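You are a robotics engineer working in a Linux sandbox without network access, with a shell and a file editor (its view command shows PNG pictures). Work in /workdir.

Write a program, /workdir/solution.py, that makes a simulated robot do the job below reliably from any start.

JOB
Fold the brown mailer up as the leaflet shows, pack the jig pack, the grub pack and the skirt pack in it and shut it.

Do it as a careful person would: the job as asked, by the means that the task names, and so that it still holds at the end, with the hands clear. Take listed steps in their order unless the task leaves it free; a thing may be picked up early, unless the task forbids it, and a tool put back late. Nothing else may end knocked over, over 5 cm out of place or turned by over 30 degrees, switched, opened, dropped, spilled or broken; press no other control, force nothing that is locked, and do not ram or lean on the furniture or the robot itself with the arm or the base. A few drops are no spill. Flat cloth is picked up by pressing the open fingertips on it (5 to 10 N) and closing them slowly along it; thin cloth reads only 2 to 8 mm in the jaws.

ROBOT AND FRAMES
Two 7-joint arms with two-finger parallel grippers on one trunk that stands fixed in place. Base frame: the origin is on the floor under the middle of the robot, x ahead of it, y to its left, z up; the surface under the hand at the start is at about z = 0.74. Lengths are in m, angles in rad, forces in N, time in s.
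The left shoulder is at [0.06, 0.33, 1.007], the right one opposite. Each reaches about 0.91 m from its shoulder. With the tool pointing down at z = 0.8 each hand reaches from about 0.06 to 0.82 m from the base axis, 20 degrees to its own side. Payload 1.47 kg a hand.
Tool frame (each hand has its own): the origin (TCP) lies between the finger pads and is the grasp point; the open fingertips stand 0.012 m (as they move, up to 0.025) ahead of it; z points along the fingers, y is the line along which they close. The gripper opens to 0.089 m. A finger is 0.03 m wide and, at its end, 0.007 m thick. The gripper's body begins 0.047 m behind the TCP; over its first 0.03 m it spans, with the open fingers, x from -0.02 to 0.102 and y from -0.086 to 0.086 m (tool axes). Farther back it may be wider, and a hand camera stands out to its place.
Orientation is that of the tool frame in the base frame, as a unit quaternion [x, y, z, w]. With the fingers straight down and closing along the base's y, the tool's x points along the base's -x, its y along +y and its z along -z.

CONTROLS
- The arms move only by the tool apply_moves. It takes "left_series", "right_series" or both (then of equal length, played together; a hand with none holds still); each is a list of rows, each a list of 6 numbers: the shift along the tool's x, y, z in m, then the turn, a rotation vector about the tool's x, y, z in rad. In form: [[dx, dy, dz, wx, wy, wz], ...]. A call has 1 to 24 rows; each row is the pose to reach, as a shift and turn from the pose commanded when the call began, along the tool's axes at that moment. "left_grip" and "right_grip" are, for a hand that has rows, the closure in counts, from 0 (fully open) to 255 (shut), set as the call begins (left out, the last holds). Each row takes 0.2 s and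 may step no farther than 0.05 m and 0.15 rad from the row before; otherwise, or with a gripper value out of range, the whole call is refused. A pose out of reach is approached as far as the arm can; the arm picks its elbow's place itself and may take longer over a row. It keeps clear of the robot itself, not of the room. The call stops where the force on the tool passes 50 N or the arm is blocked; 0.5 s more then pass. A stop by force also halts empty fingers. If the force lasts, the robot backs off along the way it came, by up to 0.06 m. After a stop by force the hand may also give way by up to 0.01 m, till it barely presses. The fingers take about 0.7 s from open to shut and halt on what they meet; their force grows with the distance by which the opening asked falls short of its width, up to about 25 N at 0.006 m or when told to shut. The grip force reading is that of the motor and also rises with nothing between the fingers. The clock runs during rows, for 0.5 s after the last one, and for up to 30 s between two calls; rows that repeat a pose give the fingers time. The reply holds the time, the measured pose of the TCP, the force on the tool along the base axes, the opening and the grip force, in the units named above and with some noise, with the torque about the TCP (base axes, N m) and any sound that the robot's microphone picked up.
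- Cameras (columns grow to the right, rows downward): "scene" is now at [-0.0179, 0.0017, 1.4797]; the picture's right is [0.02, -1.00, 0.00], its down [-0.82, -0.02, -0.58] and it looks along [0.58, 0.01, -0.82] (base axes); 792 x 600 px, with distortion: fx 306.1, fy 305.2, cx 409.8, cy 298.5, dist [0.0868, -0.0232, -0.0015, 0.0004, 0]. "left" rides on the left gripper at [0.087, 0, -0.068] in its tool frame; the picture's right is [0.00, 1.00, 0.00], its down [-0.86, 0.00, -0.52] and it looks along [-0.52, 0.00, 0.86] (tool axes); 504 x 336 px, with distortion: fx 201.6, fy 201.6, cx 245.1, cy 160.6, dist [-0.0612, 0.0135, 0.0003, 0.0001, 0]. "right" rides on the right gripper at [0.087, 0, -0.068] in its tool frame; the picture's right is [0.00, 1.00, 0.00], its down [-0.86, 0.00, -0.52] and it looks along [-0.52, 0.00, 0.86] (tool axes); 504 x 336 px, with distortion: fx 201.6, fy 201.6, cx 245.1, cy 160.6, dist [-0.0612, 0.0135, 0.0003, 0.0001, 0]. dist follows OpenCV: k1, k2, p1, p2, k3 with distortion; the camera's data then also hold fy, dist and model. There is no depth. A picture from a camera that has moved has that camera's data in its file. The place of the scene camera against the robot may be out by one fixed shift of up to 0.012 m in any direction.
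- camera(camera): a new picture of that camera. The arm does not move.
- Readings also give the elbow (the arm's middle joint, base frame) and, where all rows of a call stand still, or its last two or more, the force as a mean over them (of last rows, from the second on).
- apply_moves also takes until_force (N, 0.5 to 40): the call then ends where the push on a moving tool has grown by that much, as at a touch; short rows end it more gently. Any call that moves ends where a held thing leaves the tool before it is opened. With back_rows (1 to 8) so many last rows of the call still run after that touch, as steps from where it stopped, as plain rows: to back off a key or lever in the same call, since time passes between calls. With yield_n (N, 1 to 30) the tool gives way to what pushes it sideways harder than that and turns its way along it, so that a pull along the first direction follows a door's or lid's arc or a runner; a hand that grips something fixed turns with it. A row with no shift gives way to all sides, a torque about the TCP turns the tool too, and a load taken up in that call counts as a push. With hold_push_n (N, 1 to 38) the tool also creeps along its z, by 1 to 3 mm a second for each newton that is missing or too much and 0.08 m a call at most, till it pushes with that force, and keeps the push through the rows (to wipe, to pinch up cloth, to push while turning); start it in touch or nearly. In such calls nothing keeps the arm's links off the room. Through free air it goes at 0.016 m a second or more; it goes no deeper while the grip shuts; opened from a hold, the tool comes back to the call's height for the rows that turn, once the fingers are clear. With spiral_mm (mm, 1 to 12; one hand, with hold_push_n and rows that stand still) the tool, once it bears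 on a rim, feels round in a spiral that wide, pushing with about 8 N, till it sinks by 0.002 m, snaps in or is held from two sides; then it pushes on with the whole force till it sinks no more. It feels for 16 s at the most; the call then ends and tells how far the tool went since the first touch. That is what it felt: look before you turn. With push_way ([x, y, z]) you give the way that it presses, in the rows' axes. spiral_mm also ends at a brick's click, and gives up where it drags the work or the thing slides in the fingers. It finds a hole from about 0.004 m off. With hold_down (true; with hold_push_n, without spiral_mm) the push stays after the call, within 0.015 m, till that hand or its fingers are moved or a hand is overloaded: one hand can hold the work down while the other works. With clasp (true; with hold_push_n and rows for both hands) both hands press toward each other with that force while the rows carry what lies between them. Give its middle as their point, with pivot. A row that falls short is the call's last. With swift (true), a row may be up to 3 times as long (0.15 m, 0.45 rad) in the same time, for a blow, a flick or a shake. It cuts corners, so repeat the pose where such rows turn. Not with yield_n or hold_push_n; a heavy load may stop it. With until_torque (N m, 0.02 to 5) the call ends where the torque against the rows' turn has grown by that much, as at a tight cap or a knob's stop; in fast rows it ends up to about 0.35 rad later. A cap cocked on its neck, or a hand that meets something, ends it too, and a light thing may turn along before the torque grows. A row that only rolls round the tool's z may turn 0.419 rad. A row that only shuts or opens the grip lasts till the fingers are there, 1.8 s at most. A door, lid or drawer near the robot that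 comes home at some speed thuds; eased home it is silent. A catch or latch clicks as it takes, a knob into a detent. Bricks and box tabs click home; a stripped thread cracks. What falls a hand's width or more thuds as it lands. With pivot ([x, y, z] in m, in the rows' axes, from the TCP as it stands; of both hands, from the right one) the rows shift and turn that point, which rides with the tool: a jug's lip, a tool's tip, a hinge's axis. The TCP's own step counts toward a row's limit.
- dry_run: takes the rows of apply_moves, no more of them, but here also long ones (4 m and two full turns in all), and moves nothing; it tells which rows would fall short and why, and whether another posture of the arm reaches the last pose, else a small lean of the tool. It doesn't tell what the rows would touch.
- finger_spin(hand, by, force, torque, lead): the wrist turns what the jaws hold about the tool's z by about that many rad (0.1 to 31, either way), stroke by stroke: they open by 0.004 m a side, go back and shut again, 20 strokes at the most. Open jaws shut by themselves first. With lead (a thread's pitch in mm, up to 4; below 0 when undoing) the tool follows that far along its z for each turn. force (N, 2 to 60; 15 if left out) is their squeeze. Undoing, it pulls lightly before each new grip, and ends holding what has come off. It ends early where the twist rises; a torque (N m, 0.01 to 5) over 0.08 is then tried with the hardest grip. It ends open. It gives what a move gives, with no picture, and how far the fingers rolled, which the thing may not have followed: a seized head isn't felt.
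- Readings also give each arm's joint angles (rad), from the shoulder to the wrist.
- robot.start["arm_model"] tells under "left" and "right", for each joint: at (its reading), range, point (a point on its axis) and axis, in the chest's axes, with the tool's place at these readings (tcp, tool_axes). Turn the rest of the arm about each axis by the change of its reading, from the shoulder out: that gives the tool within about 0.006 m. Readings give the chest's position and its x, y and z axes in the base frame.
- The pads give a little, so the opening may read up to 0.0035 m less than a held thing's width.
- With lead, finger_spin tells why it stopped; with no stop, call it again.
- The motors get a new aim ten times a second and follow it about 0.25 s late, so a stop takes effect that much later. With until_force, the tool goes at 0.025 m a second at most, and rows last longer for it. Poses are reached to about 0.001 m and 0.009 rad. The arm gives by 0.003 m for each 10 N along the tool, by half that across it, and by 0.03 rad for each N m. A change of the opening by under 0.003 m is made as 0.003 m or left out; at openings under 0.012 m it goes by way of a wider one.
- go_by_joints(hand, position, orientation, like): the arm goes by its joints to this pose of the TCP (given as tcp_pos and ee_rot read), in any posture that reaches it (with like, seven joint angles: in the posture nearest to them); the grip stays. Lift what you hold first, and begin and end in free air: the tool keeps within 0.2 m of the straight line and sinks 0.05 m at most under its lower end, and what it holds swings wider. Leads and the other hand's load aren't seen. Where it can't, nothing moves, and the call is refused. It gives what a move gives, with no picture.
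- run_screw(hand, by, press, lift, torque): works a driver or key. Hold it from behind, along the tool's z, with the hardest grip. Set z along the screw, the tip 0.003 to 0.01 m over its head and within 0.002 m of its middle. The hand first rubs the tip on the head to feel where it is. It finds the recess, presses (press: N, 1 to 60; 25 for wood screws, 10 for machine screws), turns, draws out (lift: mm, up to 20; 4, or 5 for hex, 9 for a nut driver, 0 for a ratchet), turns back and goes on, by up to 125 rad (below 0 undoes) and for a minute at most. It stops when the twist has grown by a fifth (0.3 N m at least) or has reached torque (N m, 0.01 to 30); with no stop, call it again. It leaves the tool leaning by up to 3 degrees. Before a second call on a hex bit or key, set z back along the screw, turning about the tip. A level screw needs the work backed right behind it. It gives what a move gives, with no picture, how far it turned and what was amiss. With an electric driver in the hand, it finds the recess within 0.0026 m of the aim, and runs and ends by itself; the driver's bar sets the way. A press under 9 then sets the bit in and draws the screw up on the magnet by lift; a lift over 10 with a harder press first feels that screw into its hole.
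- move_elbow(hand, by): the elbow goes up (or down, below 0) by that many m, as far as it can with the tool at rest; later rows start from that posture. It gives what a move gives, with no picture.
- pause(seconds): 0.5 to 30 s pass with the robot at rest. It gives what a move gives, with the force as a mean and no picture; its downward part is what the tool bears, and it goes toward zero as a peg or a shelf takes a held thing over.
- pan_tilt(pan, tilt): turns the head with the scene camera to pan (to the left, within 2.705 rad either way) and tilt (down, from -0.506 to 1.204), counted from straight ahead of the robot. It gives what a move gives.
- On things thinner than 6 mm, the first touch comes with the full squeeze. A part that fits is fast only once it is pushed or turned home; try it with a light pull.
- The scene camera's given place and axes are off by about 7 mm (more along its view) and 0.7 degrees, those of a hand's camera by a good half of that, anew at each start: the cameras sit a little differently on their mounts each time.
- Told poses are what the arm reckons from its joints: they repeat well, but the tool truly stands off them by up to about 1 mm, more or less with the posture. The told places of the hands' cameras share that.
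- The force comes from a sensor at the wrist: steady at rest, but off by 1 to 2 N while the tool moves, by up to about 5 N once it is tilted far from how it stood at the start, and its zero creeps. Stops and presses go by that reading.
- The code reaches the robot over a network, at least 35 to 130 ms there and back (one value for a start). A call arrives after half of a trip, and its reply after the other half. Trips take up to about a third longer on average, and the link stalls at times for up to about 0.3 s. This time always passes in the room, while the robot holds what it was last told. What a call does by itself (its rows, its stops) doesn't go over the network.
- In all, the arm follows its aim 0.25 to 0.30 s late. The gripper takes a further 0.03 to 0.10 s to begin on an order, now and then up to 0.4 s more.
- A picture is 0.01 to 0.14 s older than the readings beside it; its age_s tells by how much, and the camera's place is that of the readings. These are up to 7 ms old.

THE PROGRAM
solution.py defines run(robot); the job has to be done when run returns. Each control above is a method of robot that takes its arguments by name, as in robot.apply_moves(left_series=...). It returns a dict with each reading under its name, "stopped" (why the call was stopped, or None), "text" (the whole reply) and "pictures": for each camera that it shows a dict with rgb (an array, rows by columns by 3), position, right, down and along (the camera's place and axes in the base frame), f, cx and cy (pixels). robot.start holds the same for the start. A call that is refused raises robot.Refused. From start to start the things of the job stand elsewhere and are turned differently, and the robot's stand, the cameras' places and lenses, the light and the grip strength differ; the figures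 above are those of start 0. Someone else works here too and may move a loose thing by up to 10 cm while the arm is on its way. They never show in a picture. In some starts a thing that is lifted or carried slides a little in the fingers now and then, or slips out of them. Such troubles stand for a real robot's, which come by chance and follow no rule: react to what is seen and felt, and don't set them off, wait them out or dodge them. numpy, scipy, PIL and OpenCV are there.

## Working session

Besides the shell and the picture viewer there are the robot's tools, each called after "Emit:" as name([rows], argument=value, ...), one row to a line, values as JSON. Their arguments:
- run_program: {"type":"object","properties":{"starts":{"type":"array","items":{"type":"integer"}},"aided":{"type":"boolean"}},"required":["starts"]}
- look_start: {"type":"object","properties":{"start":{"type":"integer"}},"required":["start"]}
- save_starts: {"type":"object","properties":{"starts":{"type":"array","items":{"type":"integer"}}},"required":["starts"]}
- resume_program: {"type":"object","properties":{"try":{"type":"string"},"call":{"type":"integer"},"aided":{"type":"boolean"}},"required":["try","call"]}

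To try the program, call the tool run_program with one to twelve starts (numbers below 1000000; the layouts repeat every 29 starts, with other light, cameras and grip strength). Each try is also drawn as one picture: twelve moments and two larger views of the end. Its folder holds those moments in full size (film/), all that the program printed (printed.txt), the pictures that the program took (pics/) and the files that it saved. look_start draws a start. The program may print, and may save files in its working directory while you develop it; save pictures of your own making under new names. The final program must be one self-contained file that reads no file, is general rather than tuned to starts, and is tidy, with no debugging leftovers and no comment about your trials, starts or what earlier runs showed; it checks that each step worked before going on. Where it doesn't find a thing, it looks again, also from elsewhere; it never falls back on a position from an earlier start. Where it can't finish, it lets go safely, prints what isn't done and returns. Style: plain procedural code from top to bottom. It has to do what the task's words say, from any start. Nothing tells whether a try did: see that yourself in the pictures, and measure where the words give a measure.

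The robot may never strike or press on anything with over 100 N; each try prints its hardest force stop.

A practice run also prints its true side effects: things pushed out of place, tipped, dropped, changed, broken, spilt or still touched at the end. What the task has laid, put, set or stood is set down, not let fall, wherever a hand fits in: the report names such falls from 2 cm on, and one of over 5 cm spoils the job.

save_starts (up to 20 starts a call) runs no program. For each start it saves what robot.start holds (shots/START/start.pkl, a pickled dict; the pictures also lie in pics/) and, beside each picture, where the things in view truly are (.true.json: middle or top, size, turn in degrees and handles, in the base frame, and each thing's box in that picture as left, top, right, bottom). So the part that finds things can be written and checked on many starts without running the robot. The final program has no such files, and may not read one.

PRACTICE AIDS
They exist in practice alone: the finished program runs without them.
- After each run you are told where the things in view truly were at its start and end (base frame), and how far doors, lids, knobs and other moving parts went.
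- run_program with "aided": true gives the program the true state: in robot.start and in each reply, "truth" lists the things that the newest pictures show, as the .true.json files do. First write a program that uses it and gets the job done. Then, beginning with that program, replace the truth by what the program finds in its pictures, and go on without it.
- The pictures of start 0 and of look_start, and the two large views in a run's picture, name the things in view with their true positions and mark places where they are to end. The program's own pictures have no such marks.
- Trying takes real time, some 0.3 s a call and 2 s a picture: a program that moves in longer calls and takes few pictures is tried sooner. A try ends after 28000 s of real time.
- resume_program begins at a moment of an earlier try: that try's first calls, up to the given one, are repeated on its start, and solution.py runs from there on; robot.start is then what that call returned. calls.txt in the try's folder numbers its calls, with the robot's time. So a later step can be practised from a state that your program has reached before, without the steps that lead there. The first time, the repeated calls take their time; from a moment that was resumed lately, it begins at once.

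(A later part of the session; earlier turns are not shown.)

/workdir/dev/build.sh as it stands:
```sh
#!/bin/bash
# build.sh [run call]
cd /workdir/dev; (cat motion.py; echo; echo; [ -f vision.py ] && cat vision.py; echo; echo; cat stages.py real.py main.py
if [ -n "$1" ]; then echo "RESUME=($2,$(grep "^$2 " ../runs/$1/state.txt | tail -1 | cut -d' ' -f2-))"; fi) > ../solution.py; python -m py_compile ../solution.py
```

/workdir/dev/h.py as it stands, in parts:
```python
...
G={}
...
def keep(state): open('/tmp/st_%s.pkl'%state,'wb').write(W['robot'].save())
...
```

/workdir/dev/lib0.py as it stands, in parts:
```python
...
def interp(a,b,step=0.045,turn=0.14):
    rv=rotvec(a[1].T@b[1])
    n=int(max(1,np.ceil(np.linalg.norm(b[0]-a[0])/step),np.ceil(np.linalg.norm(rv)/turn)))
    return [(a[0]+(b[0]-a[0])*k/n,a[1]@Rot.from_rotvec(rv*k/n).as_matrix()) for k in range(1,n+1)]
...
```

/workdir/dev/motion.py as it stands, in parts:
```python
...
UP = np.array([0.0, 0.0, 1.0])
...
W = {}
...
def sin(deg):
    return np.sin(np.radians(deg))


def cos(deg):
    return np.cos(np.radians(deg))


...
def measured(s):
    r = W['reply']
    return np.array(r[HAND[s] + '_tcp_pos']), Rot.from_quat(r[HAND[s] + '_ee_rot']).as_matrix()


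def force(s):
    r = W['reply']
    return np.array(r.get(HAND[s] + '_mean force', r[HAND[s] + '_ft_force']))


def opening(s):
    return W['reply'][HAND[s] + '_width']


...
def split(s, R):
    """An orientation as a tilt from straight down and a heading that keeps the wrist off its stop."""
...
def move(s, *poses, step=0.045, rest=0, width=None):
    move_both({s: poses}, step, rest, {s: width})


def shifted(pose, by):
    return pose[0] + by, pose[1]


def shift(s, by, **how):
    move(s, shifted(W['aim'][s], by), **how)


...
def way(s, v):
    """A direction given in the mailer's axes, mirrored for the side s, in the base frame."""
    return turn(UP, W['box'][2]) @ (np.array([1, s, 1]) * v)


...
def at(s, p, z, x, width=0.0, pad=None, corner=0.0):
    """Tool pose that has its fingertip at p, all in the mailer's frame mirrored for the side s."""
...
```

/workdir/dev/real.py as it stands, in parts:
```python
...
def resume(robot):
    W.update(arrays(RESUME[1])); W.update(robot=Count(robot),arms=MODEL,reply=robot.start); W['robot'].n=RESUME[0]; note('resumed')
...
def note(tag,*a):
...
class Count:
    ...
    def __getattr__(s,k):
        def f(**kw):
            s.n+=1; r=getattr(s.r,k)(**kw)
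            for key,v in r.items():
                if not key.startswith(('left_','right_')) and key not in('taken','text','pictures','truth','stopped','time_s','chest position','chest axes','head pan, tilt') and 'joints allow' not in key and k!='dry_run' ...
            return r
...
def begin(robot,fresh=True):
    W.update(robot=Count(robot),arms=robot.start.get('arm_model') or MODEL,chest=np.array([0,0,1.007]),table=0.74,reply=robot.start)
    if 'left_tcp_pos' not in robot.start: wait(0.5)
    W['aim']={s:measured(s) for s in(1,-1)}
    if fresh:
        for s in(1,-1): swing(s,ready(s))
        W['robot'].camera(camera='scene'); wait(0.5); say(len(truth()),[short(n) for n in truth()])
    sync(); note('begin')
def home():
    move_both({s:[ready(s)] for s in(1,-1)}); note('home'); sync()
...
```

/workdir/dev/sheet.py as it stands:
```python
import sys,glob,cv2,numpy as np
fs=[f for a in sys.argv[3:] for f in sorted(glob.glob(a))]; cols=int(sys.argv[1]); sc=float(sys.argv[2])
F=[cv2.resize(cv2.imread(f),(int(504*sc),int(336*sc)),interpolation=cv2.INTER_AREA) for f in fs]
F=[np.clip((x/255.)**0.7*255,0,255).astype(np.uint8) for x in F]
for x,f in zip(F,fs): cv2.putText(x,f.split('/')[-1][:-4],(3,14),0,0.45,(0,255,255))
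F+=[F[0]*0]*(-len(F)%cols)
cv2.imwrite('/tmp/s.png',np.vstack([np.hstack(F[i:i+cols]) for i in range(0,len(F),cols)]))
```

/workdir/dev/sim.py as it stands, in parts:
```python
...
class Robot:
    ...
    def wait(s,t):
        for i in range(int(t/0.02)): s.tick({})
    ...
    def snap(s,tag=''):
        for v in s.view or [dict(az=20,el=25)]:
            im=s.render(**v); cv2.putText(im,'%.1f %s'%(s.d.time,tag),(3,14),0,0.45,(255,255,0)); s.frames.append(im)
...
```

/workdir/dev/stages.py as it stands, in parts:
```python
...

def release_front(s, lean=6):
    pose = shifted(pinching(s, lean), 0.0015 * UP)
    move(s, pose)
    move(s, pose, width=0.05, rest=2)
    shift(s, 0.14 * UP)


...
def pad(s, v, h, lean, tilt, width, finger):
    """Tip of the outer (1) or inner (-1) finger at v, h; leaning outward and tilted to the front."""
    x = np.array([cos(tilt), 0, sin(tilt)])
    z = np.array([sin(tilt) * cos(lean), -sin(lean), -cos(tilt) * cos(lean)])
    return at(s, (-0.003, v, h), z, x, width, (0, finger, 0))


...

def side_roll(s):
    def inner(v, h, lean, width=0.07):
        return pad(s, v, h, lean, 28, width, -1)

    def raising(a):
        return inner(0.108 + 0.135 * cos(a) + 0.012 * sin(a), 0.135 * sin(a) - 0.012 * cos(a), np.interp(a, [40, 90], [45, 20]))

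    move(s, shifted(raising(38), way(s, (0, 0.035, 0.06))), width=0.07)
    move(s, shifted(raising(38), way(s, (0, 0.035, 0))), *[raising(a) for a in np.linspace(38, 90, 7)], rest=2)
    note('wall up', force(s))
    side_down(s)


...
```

```bash
cd /workdir/dev; python - <<'E'
s=open('stages.py').read()
old=s[s.index("def side_roll(s):"):]
new='''def steady_lid(s):
    """Let go of the front wall and push the back wall upright by the top of the tuck flap."""
    def finger(u, v, h):
        return at(s, (u, v, h), (0.35, 0, -0.94), (1, 0, 0))

    release_front(s, 0)
    move(s, finger(0.0, 0.19, 0.26), finger(0.18, 0.18, 0.25), finger(0.18, 0.05, 0.24), width=0)
    move(s, finger(0.087, 0.05, 0.243), step=0.02, rest=2)


def side_roll(s):
    def inner(v, h, lean, width=0.07):
        return pad(s, v, h, lean, 28, width, -1)

    def raising(a):
        return inner(0.108 + 0.12 * cos(a) + 0.012 * sin(a), 0.12 * sin(a) - 0.012 * cos(a), np.interp(a, [40, 90], [55, 45]))

    def rolling(top, lean, r=0.035):
        a = top + np.interp(top, [0, 20], [0, 15])
        v = 0.108 - 0.007 * sin(top) - r * sin(a) + 0.0015 * cos(a) + 0.004 * max(0, cos(a))
        return inner(v, 0.0745 + 0.007 * cos(top) + r * cos(a) + 0.005 * sin(a), lean)

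    def nn(*a): note(*a, force(s), err(s), opening(s))

    move(s, shifted(raising(36), way(s, (0, 0.035, 0.06))), width=0.07)
    move(s, shifted(raising(36), way(s, (0, 0.035, 0))), *[raising(a) for a in np.linspace(36, 90, 7)], rest=2)
    nn('wall up')
    move(s, rolling(0, 45), rolling(20, 58), rolling(40, 50), rolling(56, 42), step=0.008, rest=2)
    nn('half')
    steady_lid(-s)
    nn('steadied')
    for top, lean in ((75, 30), (90, 22)):
        move(s, rolling(top, lean), step=0.008, rest=2)
        nn('roll', top)
    for a, lean in ((30, 12), (45, 4), (60, 0), (75, 0), (90, 0)):
        r = 0.036
        v, h = 0.101 - r * cos(a) - 0.0015 * sin(a), 0.0745 - r * sin(a) + 0.005 * cos(a)
        w = (0.1105 - v) / cos(lean) + np.interp(a, [50, 78, 90], [0.004, 0.0, -0.004])
        move(s, inner(v + 0.002 * (a == 90), h, lean, w), width=w, step=0.006, rest=2)
        nn('down', a)
    move(s, W['aim'][s], width=0, rest=2)
    nn('squeezed')
    for k in range(2):
        shift(s, -0.004 * UP, step=0.004, rest=2)
        nn('pull')
    move(s, measured(s), rest=2)
    move(s, W['aim'][s], width=0.03, rest=2)
    nn('opened')
    shift(s, 0.1 * UP + way(s, (-0.04, 0, 0)))
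    shift(-s, way(-s, (0.03, 0.1, 0.04)))
    note('side')
'''
s=s.replace(old,new)
s=s.replace("def release_front(s, lean=6):","def release_front(s, lean=0):")
open('stages.py','w').write(s)
s=open('real.py').read()
s=s.replace("if not key.startswith(('left_','right_')) and","if key.split('_',1)[-1] not in('tcp_pos','ee_rot','ft_force','ft_torque','width','grasp_force','joint angles','elbow','mean force') and")
open('real.py','w').write(s)
E
cat >> h.py <<'E'
def err(s):
    p,R=measured(s); p0,R0=W['aim'][s]
    return 'err mm %s'%(np.round((p-p0)*1000,1))
G['err']=err
def setup(r,ang):
    for n,(a,p) in ang.items():
        i=r.names.index(n); r.d.qpos[r.qa[i]]=np.radians(a); r.peak[i]=p; r.extra[i]=a-(0.55*p-7)
    r.wait(0.5)
E
cat > /tmp/t.py <<'E'
exec(open('/workdir/dev/h.py').read())
r=begin('sideup',front=0.24); W['sink']=np.array([0,0,-0.002])
try:
    r.flap=False; side_roll(-1); keep('side')
except Setback as e: note('SETBACK',e)
E
python /tmp/t.py 2>&1 | cut -c1-300 | head -70
```

```text
 34.5 wall up [ 0.  -1.  -0.6] err mm [ 0.  -0.5 -0.3] 0.0698 FW=90 BW=79 LFE=90 LBE=90 RFE=90 RBE=90 ROW=84 RWT=4 RIW=3 (0.459, 0.251, 0.0, 0.0) || front wall|L tip 5N, front wall|L link ~5mm, R inner wall|R rib 1N, R inner wall|R tip 1N
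 37.1 half [ 0.1 -3.2  3.1] err mm [ 0.  -1.7  1.7] 0.0701 RBE=95 ROW=90 RWT=59 RIW=11 (0.46, 0.252, 0.2, 0.0) || front wall|L tip 6N, R inner wall|R tip 5N, front wall|L link ~5mm
 47.1 steadied [-0.8 -0.8  3.7] err mm [-0.4 -0.4  2. ] 0.0703 BW=88 lid=3 TF=3 RBE=90 RLW=-6 (0.459, 0.254, 0.7, 0.0) || front wall|L tip 7N, R inner wall|R tip 4N, front wall|L link ~5mm, L tip|tuck flap 1N, L link|tuck flap ~6mm, R camera|R lid wing 1N
 48.5 roll 75 [-0.3 -1.2  3.2] err mm [-0.2 -0.6  1.8] 0.0702 FW=88 BW=90 lid=2 TF=1 RLW=-1 RWT=82 RIW=8 (0.458, 0.255, 1.2, 0.0) || L tip|tuck flap 1N, R camera|R lid wing 2N, R inner wall|R tip 4N, L link|tuck flap ~6mm IK:right j6~0
 49.7 roll 90 [-0.1 -0.5  2.8] err mm [-0.  -0.2  1.6] 0.0702 RWT=100 RIW=7 || L tip|tuck flap 0N, R camera|R lid wing 0N, R inner wall|R tip 3N, L link|tuck flap ~6mm
 51.1 down 30 [0.7 0.  4. ] err mm [0.4 0.2 2.1] 0.0466 RWT=106 RIW=13 (0.46, 0.251, 1.8, 0.0) || L tip|tuck flap 0N, R inner wall|R tip 5N, L link|tuck flap ~6mm, R camera|R lid wing ~5mm
 52.3 down 45 [0.4 1.8 4. ] err mm [0.2 0.7 2.3] 0.0404 RWT=107 RIW=25 (0.46, 0.25, 2.0, 0.0) || R inner wall|R tip 5N, L tip|tuck flap 0N, L link|tuck flap ~6mm, R outer wall|R tip 10N
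 53.5 down 60 [0. 2. 4.] err mm [0.  1.  2.3] 0.0315 RIW=40 (0.46, 0.25, 2.2, 0.0) || R inner wall|R tip 5N, L link|tuck flap ~6mm, L tip|tuck flap 1N, R outer wall|R tip 9N, R link|R outer wall ~8mm
 54.7 down 75 [-0.   1.8  3.5] err mm [-0.   0.9  2. ] 0.0213 RIW=56 (0.462, 0.251, 1.3, 0.0) || R inner wall|R tip 5N, L tip|tuck flap 0N, R outer wall|R tip 6N, L link|tuck flap ~6mm, R link|R outer wall ~6mm, R link|R wall top ~7mm
      [click right]
 55.9 down 90 [-0.5  1.4  7.3] err mm [-0.2  0.7  4.1] 0.0099 FW=85 BW=91 RWT=94 RIW=86 (0.463, 0.251, 0.2, 0.0) || L tip|tuck flap 0N, R outer wall|R tip 16N, R inner wall|R tip 25N, L link|tuck flap ~7mm, R link|R outer wall ~5mm, R link|R wall top ~7mm, R inner wall|R link ~6mm
 57.1 squeezed [-0.5  0.8  6.9] err mm [-0.2  0.4  3.9] 0.0095  || L tip|tuck flap 0N, R outer wall|R tip 8N, R inner wall|R tip 7N, L link|tuck flap ~7mm, R link|R outer wall ~5mm, R link|R wall top ~7mm, R inner wall|R link ~5mm
 58.5 pull [-0.5  0.6 13.2] err mm [-0.2  0.3  7.3] 0.0095 (0.464, 0.251, 0.1, 0.0) || L tip|tuck flap 0N, R outer wall|R tip 9N, R inner wall|R tip 6N, L link|tuck flap ~7mm, R link|R outer wall ~5mm, R link|R wall top ~7mm, R inner wall|R link ~5mm
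 59.9 pull [-0.5  0.5 19. ] err mm [-0.2  0.3 10.6] 0.0095  || L tip|tuck flap 0N, R outer wall|R tip 9N, R inner wall|R tip 7N, L link|tuck flap ~7mm, R inner wall|R link ~5mm, R link|R outer wall ~5mm, R link|R wall top ~7mm
 62.3 opened [0. 0. 0.] err mm [-0.  0.  0.] 0.0301 ROW=89 || L tip|tuck flap 0N, R outer wall|R tip 9N, R inner wall|R tip 7N, L link|tuck flap ~7mm, R link|R outer wall ~5mm, R link|R wall top ~7mm, R inner wall|R link ~5mm
 64.7 side lid=0 || L tip|tuck flap 0N, L link|tuck flap ~7mm
```

```bash
cd /workdir/dev; python - <<'E'
s=open('stages.py').read()
s=s.replace("return at(s, (-0.003, v, h), z, x, width, (0, finger, 0))","return at(s, (-0.003 - 0.016 * sin(lean), v, h), z, x, width, (0, finger, 0))")
s=s.replace("        return pad(s, v, h, lean, 28, width, -1)","        return pad(s, v, h, lean, 28 + lean / 10, width, -1)")
s=s.replace("def side_roll(s):","def side_roll(s, skip=False):")
s=s.replace("""    move(s, shifted(raising(36), way(s, (0, 0.035, 0.06))), width=0.07)
    move(s, shifted(raising(36), way(s, (0, 0.035, 0))), *[raising(a) for a in np.linspace(36, 90, 7)], rest=2)
""","""    if not skip:
        move(s, shifted(raising(36), way(s, (0, 0.035, 0.06))), width=0.07)
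        move(s, shifted(raising(36), way(s, (0, 0.035, 0))), *[raising(a) for a in np.linspace(36, 90, 7)], rest=2)
""")
open('stages.py','w').write(s)
E
python /tmp/t.py 2>&1 | cut -c1-300 | head -4
cat > main.py <<'E'
def main(robot):
    resume(robot); side_roll(-1,True); snap('right','left'); home(); snap('scene'); wait(0.5); note('end')
E
./build.sh 031_start9 127
```

```text
 34.5 wall up [-0.1 -1.  -0.6] err mm [-0.  -0.5 -0.3] 0.0698 FW=90 BW=79 LFE=90 LBE=90 RFE=90 RBE=90 ROW=84 RWT=4 RIW=3 (0.46, 0.251, 0.1, 0.0) || front wall|L tip 5N, front wall|L link ~5mm, R inner wall|R rib 1N, R inner wall|R tip 1N
 37.1 half [-0.5 -3.2  3.2] err mm [-0.3 -1.6  1.8] 0.0702 RBE=95 ROW=90 RWT=60 RIW=11 (0.459, 0.253, 0.2, 0.0) || front wall|L tip 6N, R inner wall|R tip 5N, front wall|L link ~5mm
 47.1 steadied [-0.  -1.2  3.6] err mm [-0.  -0.6  2. ] 0.0703 BW=90 lid=2 RBE=90 (0.459, 0.253, 0.1, 0.0) || front wall|L tip 7N, R inner wall|R tip 4N, front wall|L link ~5mm, L tip|tuck flap 0N, L link|tuck flap ~6mm, R camera|R lid wing ~4mm
 48.5 roll 75 [-0.8 -0.9  3.2] err mm [-0.4 -0.5  1.8] 0.0702 RWT=84 RIW=8 (0.461, 0.255, 0.3, 0.0) || L tip|tuck flap 0N, R inner wall|R tip 4N, L link|tuck flap ~6mm, R camera|R lid wing ~4mm IK:right j5! IK:right j6~0 IK:right j7!
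```

Emit:
resume_program(try="031_start9", call=127, aided=true)

```text
start 9: the program ran to its end; ended at 288 s after 26 calls; force stops 0; side effects: none; picture: runs/037_start9/film.png
truly, at the start (base frame, m): brown mailer middle [0.573, 0.24, 0.741], turned -78.0 degrees; jig pack middle [0.682, -0.175, 0.76], turned -175.0 degrees; brown mailer inside top [0.577, 0.241, 0.743], turned -78.0 degrees; grub pack middle [0.694, -0.254, 0.76], turned -172.0 degrees; skirt pack middle [0.705, -0.334, 0.76], turned -168.0 degrees; brown mailer front wall middle [0.472, 0.219, 0.741], turned to 0.0 degrees (shut 90.0, open 0.0); brown mailer left front ear middle [0.446, 0.352, 0.741], turned to -0.0 degrees (shut 90.0, open 0.0); brown mailer right front ear middle [0.501, 0.087, 0.741], turned to -0.0 degrees (shut 90.0, open 0.0); brown mailer left outer wall middle [0.543, 0.382, 0.741], turned to 0.0 degrees (shut 90.0, open 0.0); brown mailer right outer wall middle [0.602, 0.098, 0.741], turned to 0.0 degrees (shut 90.0, open 0.0); brown mailer left wall top middle [0.535, 0.421, 0.741], turned to 0.0 degrees (shut 90.0, open 0.0); brown mailer back wall middle [0.674, 0.261, 0.741], turned to -0.0 degrees (shut 90.0, open 0.0); brown mailer right wall top middle [0.61, 0.059, 0.741], turned to 0.0 degrees (shut 90.0, open 0.0); brown mailer left inner wall middle [0.527, 0.46, 0.741], turned to 0.0 degrees (shut 90.0, open 0.0); brown mailer left back ear middle [0.645, 0.393, 0.741], turned to 0.0 degrees (shut 90.0, open 0.0); brown mailer right inner wall middle [0.618, 0.021, 0.741], turned to 0.0 degrees (shut 90.0, open 0.0)
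truly, at the end (base frame, m): brown mailer middle [0.458, 0.273, 0.741], turned -93.0 degrees; jig pack middle [0.682, -0.175, 0.76], turned -175.0 degrees; brown mailer inside top [0.462, 0.273, 0.743], turned -93.0 degrees; grub pack middle [0.694, -0.254, 0.76], turned -172.0 degrees; skirt pack middle [0.705, -0.334, 0.76], turned -168.0 degrees; brown mailer left lid wing middle [0.543, 0.393, 0.88], turned to 1.1 degrees (shut 90.0, open 0.0); brown mailer tuck flap middle [0.544, 0.268, 0.976], turned to 0.8 degrees (shut 90.0, open 0.0); brown mailer lid middle [0.536, 0.268, 0.879], turned to 0.3 degrees (shut 90.0, open 0.0); brown mailer left front ear middle [0.425, 0.38, 0.779], turned to 91.0 degrees (shut 90.0, open 0.0); brown mailer left back ear middle [0.504, 0.379, 0.779], turned to 84.0 degrees (shut 90.0, open 0.0); brown mailer front wall middle [0.388, 0.277, 0.778], turned to 85.4 degrees (shut 90.0, open 0.0); brown mailer left outer wall middle [0.466, 0.418, 0.742], turned to 0.0 degrees (shut 90.0, open 0.0); brown mailer left wall top middle [0.469, 0.458, 0.742], turned to 0.9 degrees (shut 90.0, open 0.0); brown mailer left inner wall middle [0.471, 0.497, 0.743], turned to 1.0 degrees (shut 90.0, open 0.0); brown mailer back wall middle [0.527, 0.269, 0.778], turned to 84.7 degrees (shut 90.0, open 0.0); brown mailer right lid wing middle [0.529, 0.144, 0.88], turned to 0.9 degrees (shut 90.0, open 0.0)
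truly, parts that move: brown mailer front wall turns from 90 (shut) to 0 (open) degrees: 0 at the start, 0 to 90 on the way, 85.4 at the end; brown mailer left front ear turns from 90 (shut) to 0 (open) degrees: -0 at the start, -0 to 91.7 on the way, 91 at the end; brown mailer right front ear turns from 90 (shut) to 0 (open) degrees: -0 at the start, -0 to 91.3 on the way, 89.5 at the end; brown mailer left outer wall turns from 90 (shut) to 0 (open) degrees: 0 at the start, 0 to 0.4 on the way, 0 at the end; brown mailer right outer wall turns from 90 (shut) to 0 (open) degrees: 0 at the start, 0 to 90.4 on the way, 51 at the end; brown mailer left wall top turns from 90 (shut) to 0 (open) degrees: 0 at the start, 0 to 0.9 on the way, 0.9 at the end; brown mailer back wall turns from 90 (shut) to 0 (open) degrees: -0 at the start, -0 to 91 on the way, 84.7 at the end; brown mailer right wall top turns from 90 (shut) to 0 (open) degrees: 0 at the start, 0 to 98.4 on the way, 57.3 at the end
```

```bash
cd /workdir; cut -c1-200 runs/037_start9/log.txt; python dev/sheet.py 3 0.9 'runs/037_start9/pics/*.png'
```

```text
249.6 #127 resumed brow(0.499, 0.25, 0.742, 0.0, 0) jig (0.682, -0.175, 0.76, -85.0, 0) RIW=4 FW=90 LFE=92 RWT=4 RLW=1 ROW=87 LBE=85 RFE=91 RBE=89 BW=78
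249.6 #127 wall up [-0.4 -0.9  0.5] err mm [-0.1  0.5  0.1] deg 0.2 0.0698 
253.6 #128 half [-0.4 -2.4  2. ] err mm [ 0.2 -0.4  1. ] deg 0.3 0.0706 brow(0.499, 0.252, 0.741, 0.0, 0) RWT=60 RIW=12 ROW=90 RBE=97
264.1 #133 steadied [-0.4 -0.2  2.7] err mm [-0.   0.   0.4] deg 0.3 0.071 brow(0.499, 0.254, 0.741, 0.0, 0) RWT=62 RIW=10 RBE=90 lid=1 FW=86 BW=91 LLW=1
265.5 #134 roll 75 [-0.2 -1.4  1.7] err mm [-0.   0.4  0.5] deg 0.2 0.0706 brow(0.5, 0.255, 0.741, 0.0, 0) RWT=84 RIW=8
266.8 #135 roll 90 [ 1.  -0.6  2.1] err mm [0.8 0.  0.4] deg 0.3 0.0706 brow(0.503, 0.252, 0.741, 2.0, 0) RWT=97 RIW=9
268.1 #136 down 30 [-0.4  0.2  2.2] err mm [-0.3  0.3  0.4] deg 0.2 0.0468 brow(0.504, 0.249, 0.741, 3.0, 0) RIW=21
269.4 #137 down 45 [-0.2  0.2  2.9] err mm [0.3 0.4 1. ] deg 0.1 0.0402 brow(0.505, 0.248, 0.741, 3.0, 0) RIW=32
270.6 #138 down 60 [-0.4 -0.8  3.7] err mm [ 0.2 -0.2  1. ] deg 0.2 0.032 brow(0.505, 0.248, 0.741, 4.0, 0) RWT=98 RIW=47
   NOTE #139 stopped in row 3 (right hand) : the held thing left the tool; the commanded pose is now the measured one
272.8 #140 down 75 [-0.6  0.5  3.4] err mm [-0.   1.2  2.2] deg 0.4 0.0218 brow(0.507, 0.251, 0.741, 3.0, 0) RIW=63 lid=2
274.0 #141 down 90 [-2.   1.8  7. ] err mm [-0.3  4.1  5.3] deg 1.1 0.0203 RWT=95 RFE=90 RIW=69 ROW=89
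275.2 #142 squeezed [-2.5  1.7  7. ] err mm [-0.3  4.   5.3] deg 1.1 0.0203 
276.6 #143 pull [-5.3 -0.7 13.6] err mm [-0.3  4.   9.3] deg 1.2 0.0203 RIW=70
278.0 #144 pull [-6.  -2.2 19.4] err mm [-0.2  4.  13.3] deg 1.2 0.0203 RWT=94
281.1 #146 opened [-0.7  0.4  1.2] err mm [-0.3  0.3 -0.1] deg 0.1 0.0304 brow(0.506, 0.247, 0.741, 3.0, 0) RWT=88 RIW=63
283.5 #148 side brow(0.458, 0.273, 0.741, -3.0, 0) RIW=40 RWT=57 RBE=88 ROW=51 lid=0 BW=85
286.4 #151 home LIW=1
287.5 #153 end grub(0.694, -0.254, 0.76, -82.0, 0) skir(0.705, -0.334, 0.76, -78.0, 0)
real 98 s
```

```bash
cd /workdir; ls; ls dev; wc -l dev/*.py; cat dev/motion.py
```

```text
__pycache__
dev
pics
runs
shots
solution.py
start0
a.png
build.sh
exp.py
h.py
kin.py
lib0.py
m0.png
m1.png
main.py
motion.py
real.py
sheet.py
sim.py
stages.py
stages_old.py
vis.py
   21 dev/exp.py
   55 dev/h.py
   17 dev/kin.py
  118 dev/lib0.py
    2 dev/main.py
  199 dev/motion.py
   79 dev/real.py
    7 dev/sheet.py
  239 dev/sim.py
  322 dev/stages.py
  213 dev/stages_old.py
   16 dev/vis.py
 1288 total
import re

import cv2
import numpy as np
from scipy.spatial.transform import Rotation as Rot

UP = np.array([0.0, 0.0, 1.0])
HAND = {1: 'left', -1: 'right'}
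WIDTHS = [0, .0024, .0056, .0095, .0156, .0257, .0367, .0467, .0576, .0677, .0789, .0888]
COUNTS = [255, 250, 240, 230, 210, 180, 150, 120, 90, 60, 30, 0]

W = {}


class Setback(Exception):
    """A step did not go as planned."""


def unit(v):
    v = np.asarray(v, float)
    return v / np.linalg.norm(v)


def sin(deg):
    return np.sin(np.radians(deg))


def cos(deg):
    return np.cos(np.radians(deg))


def turn(axis, deg):
    return Rot.from_rotvec(unit(axis) * np.radians(deg)).as_matrix()


def rotvec(R):
    return Rot.from_matrix(R).as_rotvec()


def frame(z, x):
    z = unit(z)
    x = unit(np.asarray(x, float) - z * np.dot(x, z))
    return np.column_stack([x, np.cross(z, x), z])


def tip_length(width):
    """How far the fingertips stand ahead of the TCP at this opening."""
    return np.sqrt(0.055 ** 2 - (width / 2 - 0.009) ** 2) - 0.0299


def measured(s):
    r = W['reply']
    return np.array(r[HAND[s] + '_tcp_pos']), Rot.from_quat(r[HAND[s] + '_ee_rot']).as_matrix()


def force(s):
    r = W['reply']
    return np.array(r.get(HAND[s] + '_mean force', r[HAND[s] + '_ft_force']))


def opening(s):
    return W['reply'][HAND[s] + '_width']


def arm_pose(s, q):
    arm = W['arms'][HAND[s]]
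    R, t, points, axes = np.eye(3), np.zeros(3), [], []
    for axis, point, angle in zip(arm['axis'], np.array(arm['point']), q - arm['at']):
        points.append(R @ point + t + W['chest'])
        axes.append(R @ unit(axis))
        step = turn(axis, np.degrees(angle))
        t, R = t + R @ (point - step @ point), R @ step
    return R @ arm['tcp'] + t + W['chest'], R @ np.array(arm['tool_axes']).T, np.array(points), np.array(axes)


def posture(s, pose, q=None):
    """Joint angles for a pose, with the elbow straight above the line from shoulder to wrist."""
    p, R = pose
    if q is None:
        wrist = p - 0.247 * R[:, 2] - W['chest'] - W['arms'][HAND[s]]['point'][0]
        q = np.array([-s * np.arctan2(wrist[1], wrist[0]), 0.4, 0, 1.7, 0, 1.0, 0])
        left_over = arm_pose(s, q)[1].T @ R
        q[6] = -s * np.arctan2(left_over[1, 0], left_over[0, 0])
    free = [0, 1, 3, 4, 5, 6]
    for _ in range(100):
        at, axes_at, points, axes = arm_pose(s, q)
        error = np.r_[p - at, 0.3 * rotvec(R @ axes_at.T)]
        if np.linalg.norm(error) < 3e-4:
            break
        J = np.vstack([np.cross(axes, at - points).T, 0.3 * axes.T])[:, free]
        dq = J.T @ np.linalg.solve(J @ J.T + 1e-4 * np.eye(6), error)
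        q[free] += dq * min(1, 0.3 / np.abs(dq).max())
    return q, np.linalg.norm(error)


def take(reply, hands):
    """Keep a reply; returns the row at which something slid out of the fingers, if it did."""
    W['reply'] = reply
    why = reply['stopped'] or next((f'{key}: {reply[key]}' for key in reply if 'out of reach' in key), None)
    if why is None:
        return None
    for s in hands:
        W['aim'][s] = measured(s)
    if 'held thing left' not in why:
        raise Setback(why)
    return int(re.search(r'row (\d+)', why).group(1))


def split(s, R):
    """An orientation as a tilt from straight down and a heading that keeps the wrist off its stop."""
    axis = np.cross(-UP, R[:, 2])
    tilt = axis * np.arccos(np.clip(-R[2, 2], -1, 1)) / max(np.linalg.norm(axis), 1e-9)
    x = Rot.from_rotvec(-tilt).apply(R[:, 0])
    stop = np.radians(165 if s == 1 else 225)
    return np.r_[tilt, stop - (stop - np.arctan2(x[1], x[0])) % (2 * np.pi)]


def joined(parts):
    return Rot.from_rotvec(parts[:3]).as_matrix() @ frame(-UP, (np.cos(parts[3]), np.sin(parts[3]), 0))


def rows_through(s, poses, step):
    rows, (p0, R0) = [], W['aim'][s]
    for p, R in poses:
        a, b = split(s, R0), split(s, R)
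        n = int(max(1, np.ceil(np.linalg.norm(p - p0) / step)))
        while True:
            Rs = [joined(a + (b - a) * k / n) for k in range(n + 1)]
            if all(np.linalg.norm(rotvec(A.T @ B)) < 0.145 for A, B in zip(Rs, Rs[1:])):
                break
            n += 1
        rows += [(p0 + (p - p0) * k / n, Rs[k]) for k in range(1, n + 1)]
        p0, R0 = p, R
    return rows


def move_both(paths, step=0.045, rest=0, widths={}):
    rows = {s: rows_through(s, poses, step) for s, poses in paths.items()}
    n = max(map(len, rows.values())) + rest
    rows = {s: r + r[-1:] * (n - len(r)) for s, r in rows.items()}
    for i in range(0, n, 24):
        call = {}
        for s in rows:
            p0, R0 = W['aim'][s]
            call[HAND[s] + '_series'] = [np.r_[R0.T @ (p - p0), rotvec(R0.T @ R)].tolist() for p, R in rows[s][i:i + 24]]
            W['aim'][s] = rows[s][i:i + 24][-1]
            if widths.get(s) is not None:
                call[HAND[s] + '_grip'] = int(round(np.interp(widths[s], WIDTHS, COUNTS)))
        row = take(W['robot'].apply_moves(**call), rows)
        if row:
            return move_both({s: r[i + row - 1:] for s, r in rows.items()}, step, 0, widths)


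def move(s, *poses, step=0.045, rest=0, width=None):
    move_both({s: poses}, step, rest, {s: width})


def shifted(pose, by):
    return pose[0] + by, pose[1]


def shift(s, by, **how):
    move(s, shifted(W['aim'][s], by), **how)


def swing(s, pose):
    q = posture(s, pose)[0]
    q[[4, 6]] = (q[[4, 6]] + np.pi) % (2 * np.pi) - np.pi
    W['aim'][s] = pose
    take(W['robot'].go_by_joints(hand=HAND[s], position=pose[0].tolist(),
                                 orientation=Rot.from_matrix(pose[1]).as_quat().tolist(), like=q.tolist()), [s])


def wait(seconds):
    take(W['robot'].pause(seconds=seconds), [])


def way(s, v):
    """A direction given in the mailer's axes, mirrored for the side s, in the base frame."""
    return turn(UP, W['box'][2]) @ (np.array([1, s, 1]) * v)


def spot(s, p):
    return np.array([W['box'][0], W['box'][1], W['table']]) + way(s, p)


def at(s, p, z, x, width=0.0, pad=None, corner=0.0):
    """Tool pose that has its fingertip at p, all in the mailer's frame mirrored for the side s."""
    R = frame(way(s, z), way(s, x))
    tcp = spot(s, p) - tip_length(width) * R[:, 2] - corner * R[:, 0]
    if pad is not None:
        tcp -= width / 2 * R[:, 1] * np.sign(R[:, 1] @ way(s, pad))
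    return tcp, R


def tip_in_box(s, width=0.0, corner=0.0):
    p, R = measured(s)
    tip = p + tip_length(width) * R[:, 2] + corner * R[:, 0]
    return np.array([1, s, 1]) * (turn(UP, -W['box'][2]) @ (tip - spot(s, np.zeros(3))))
```

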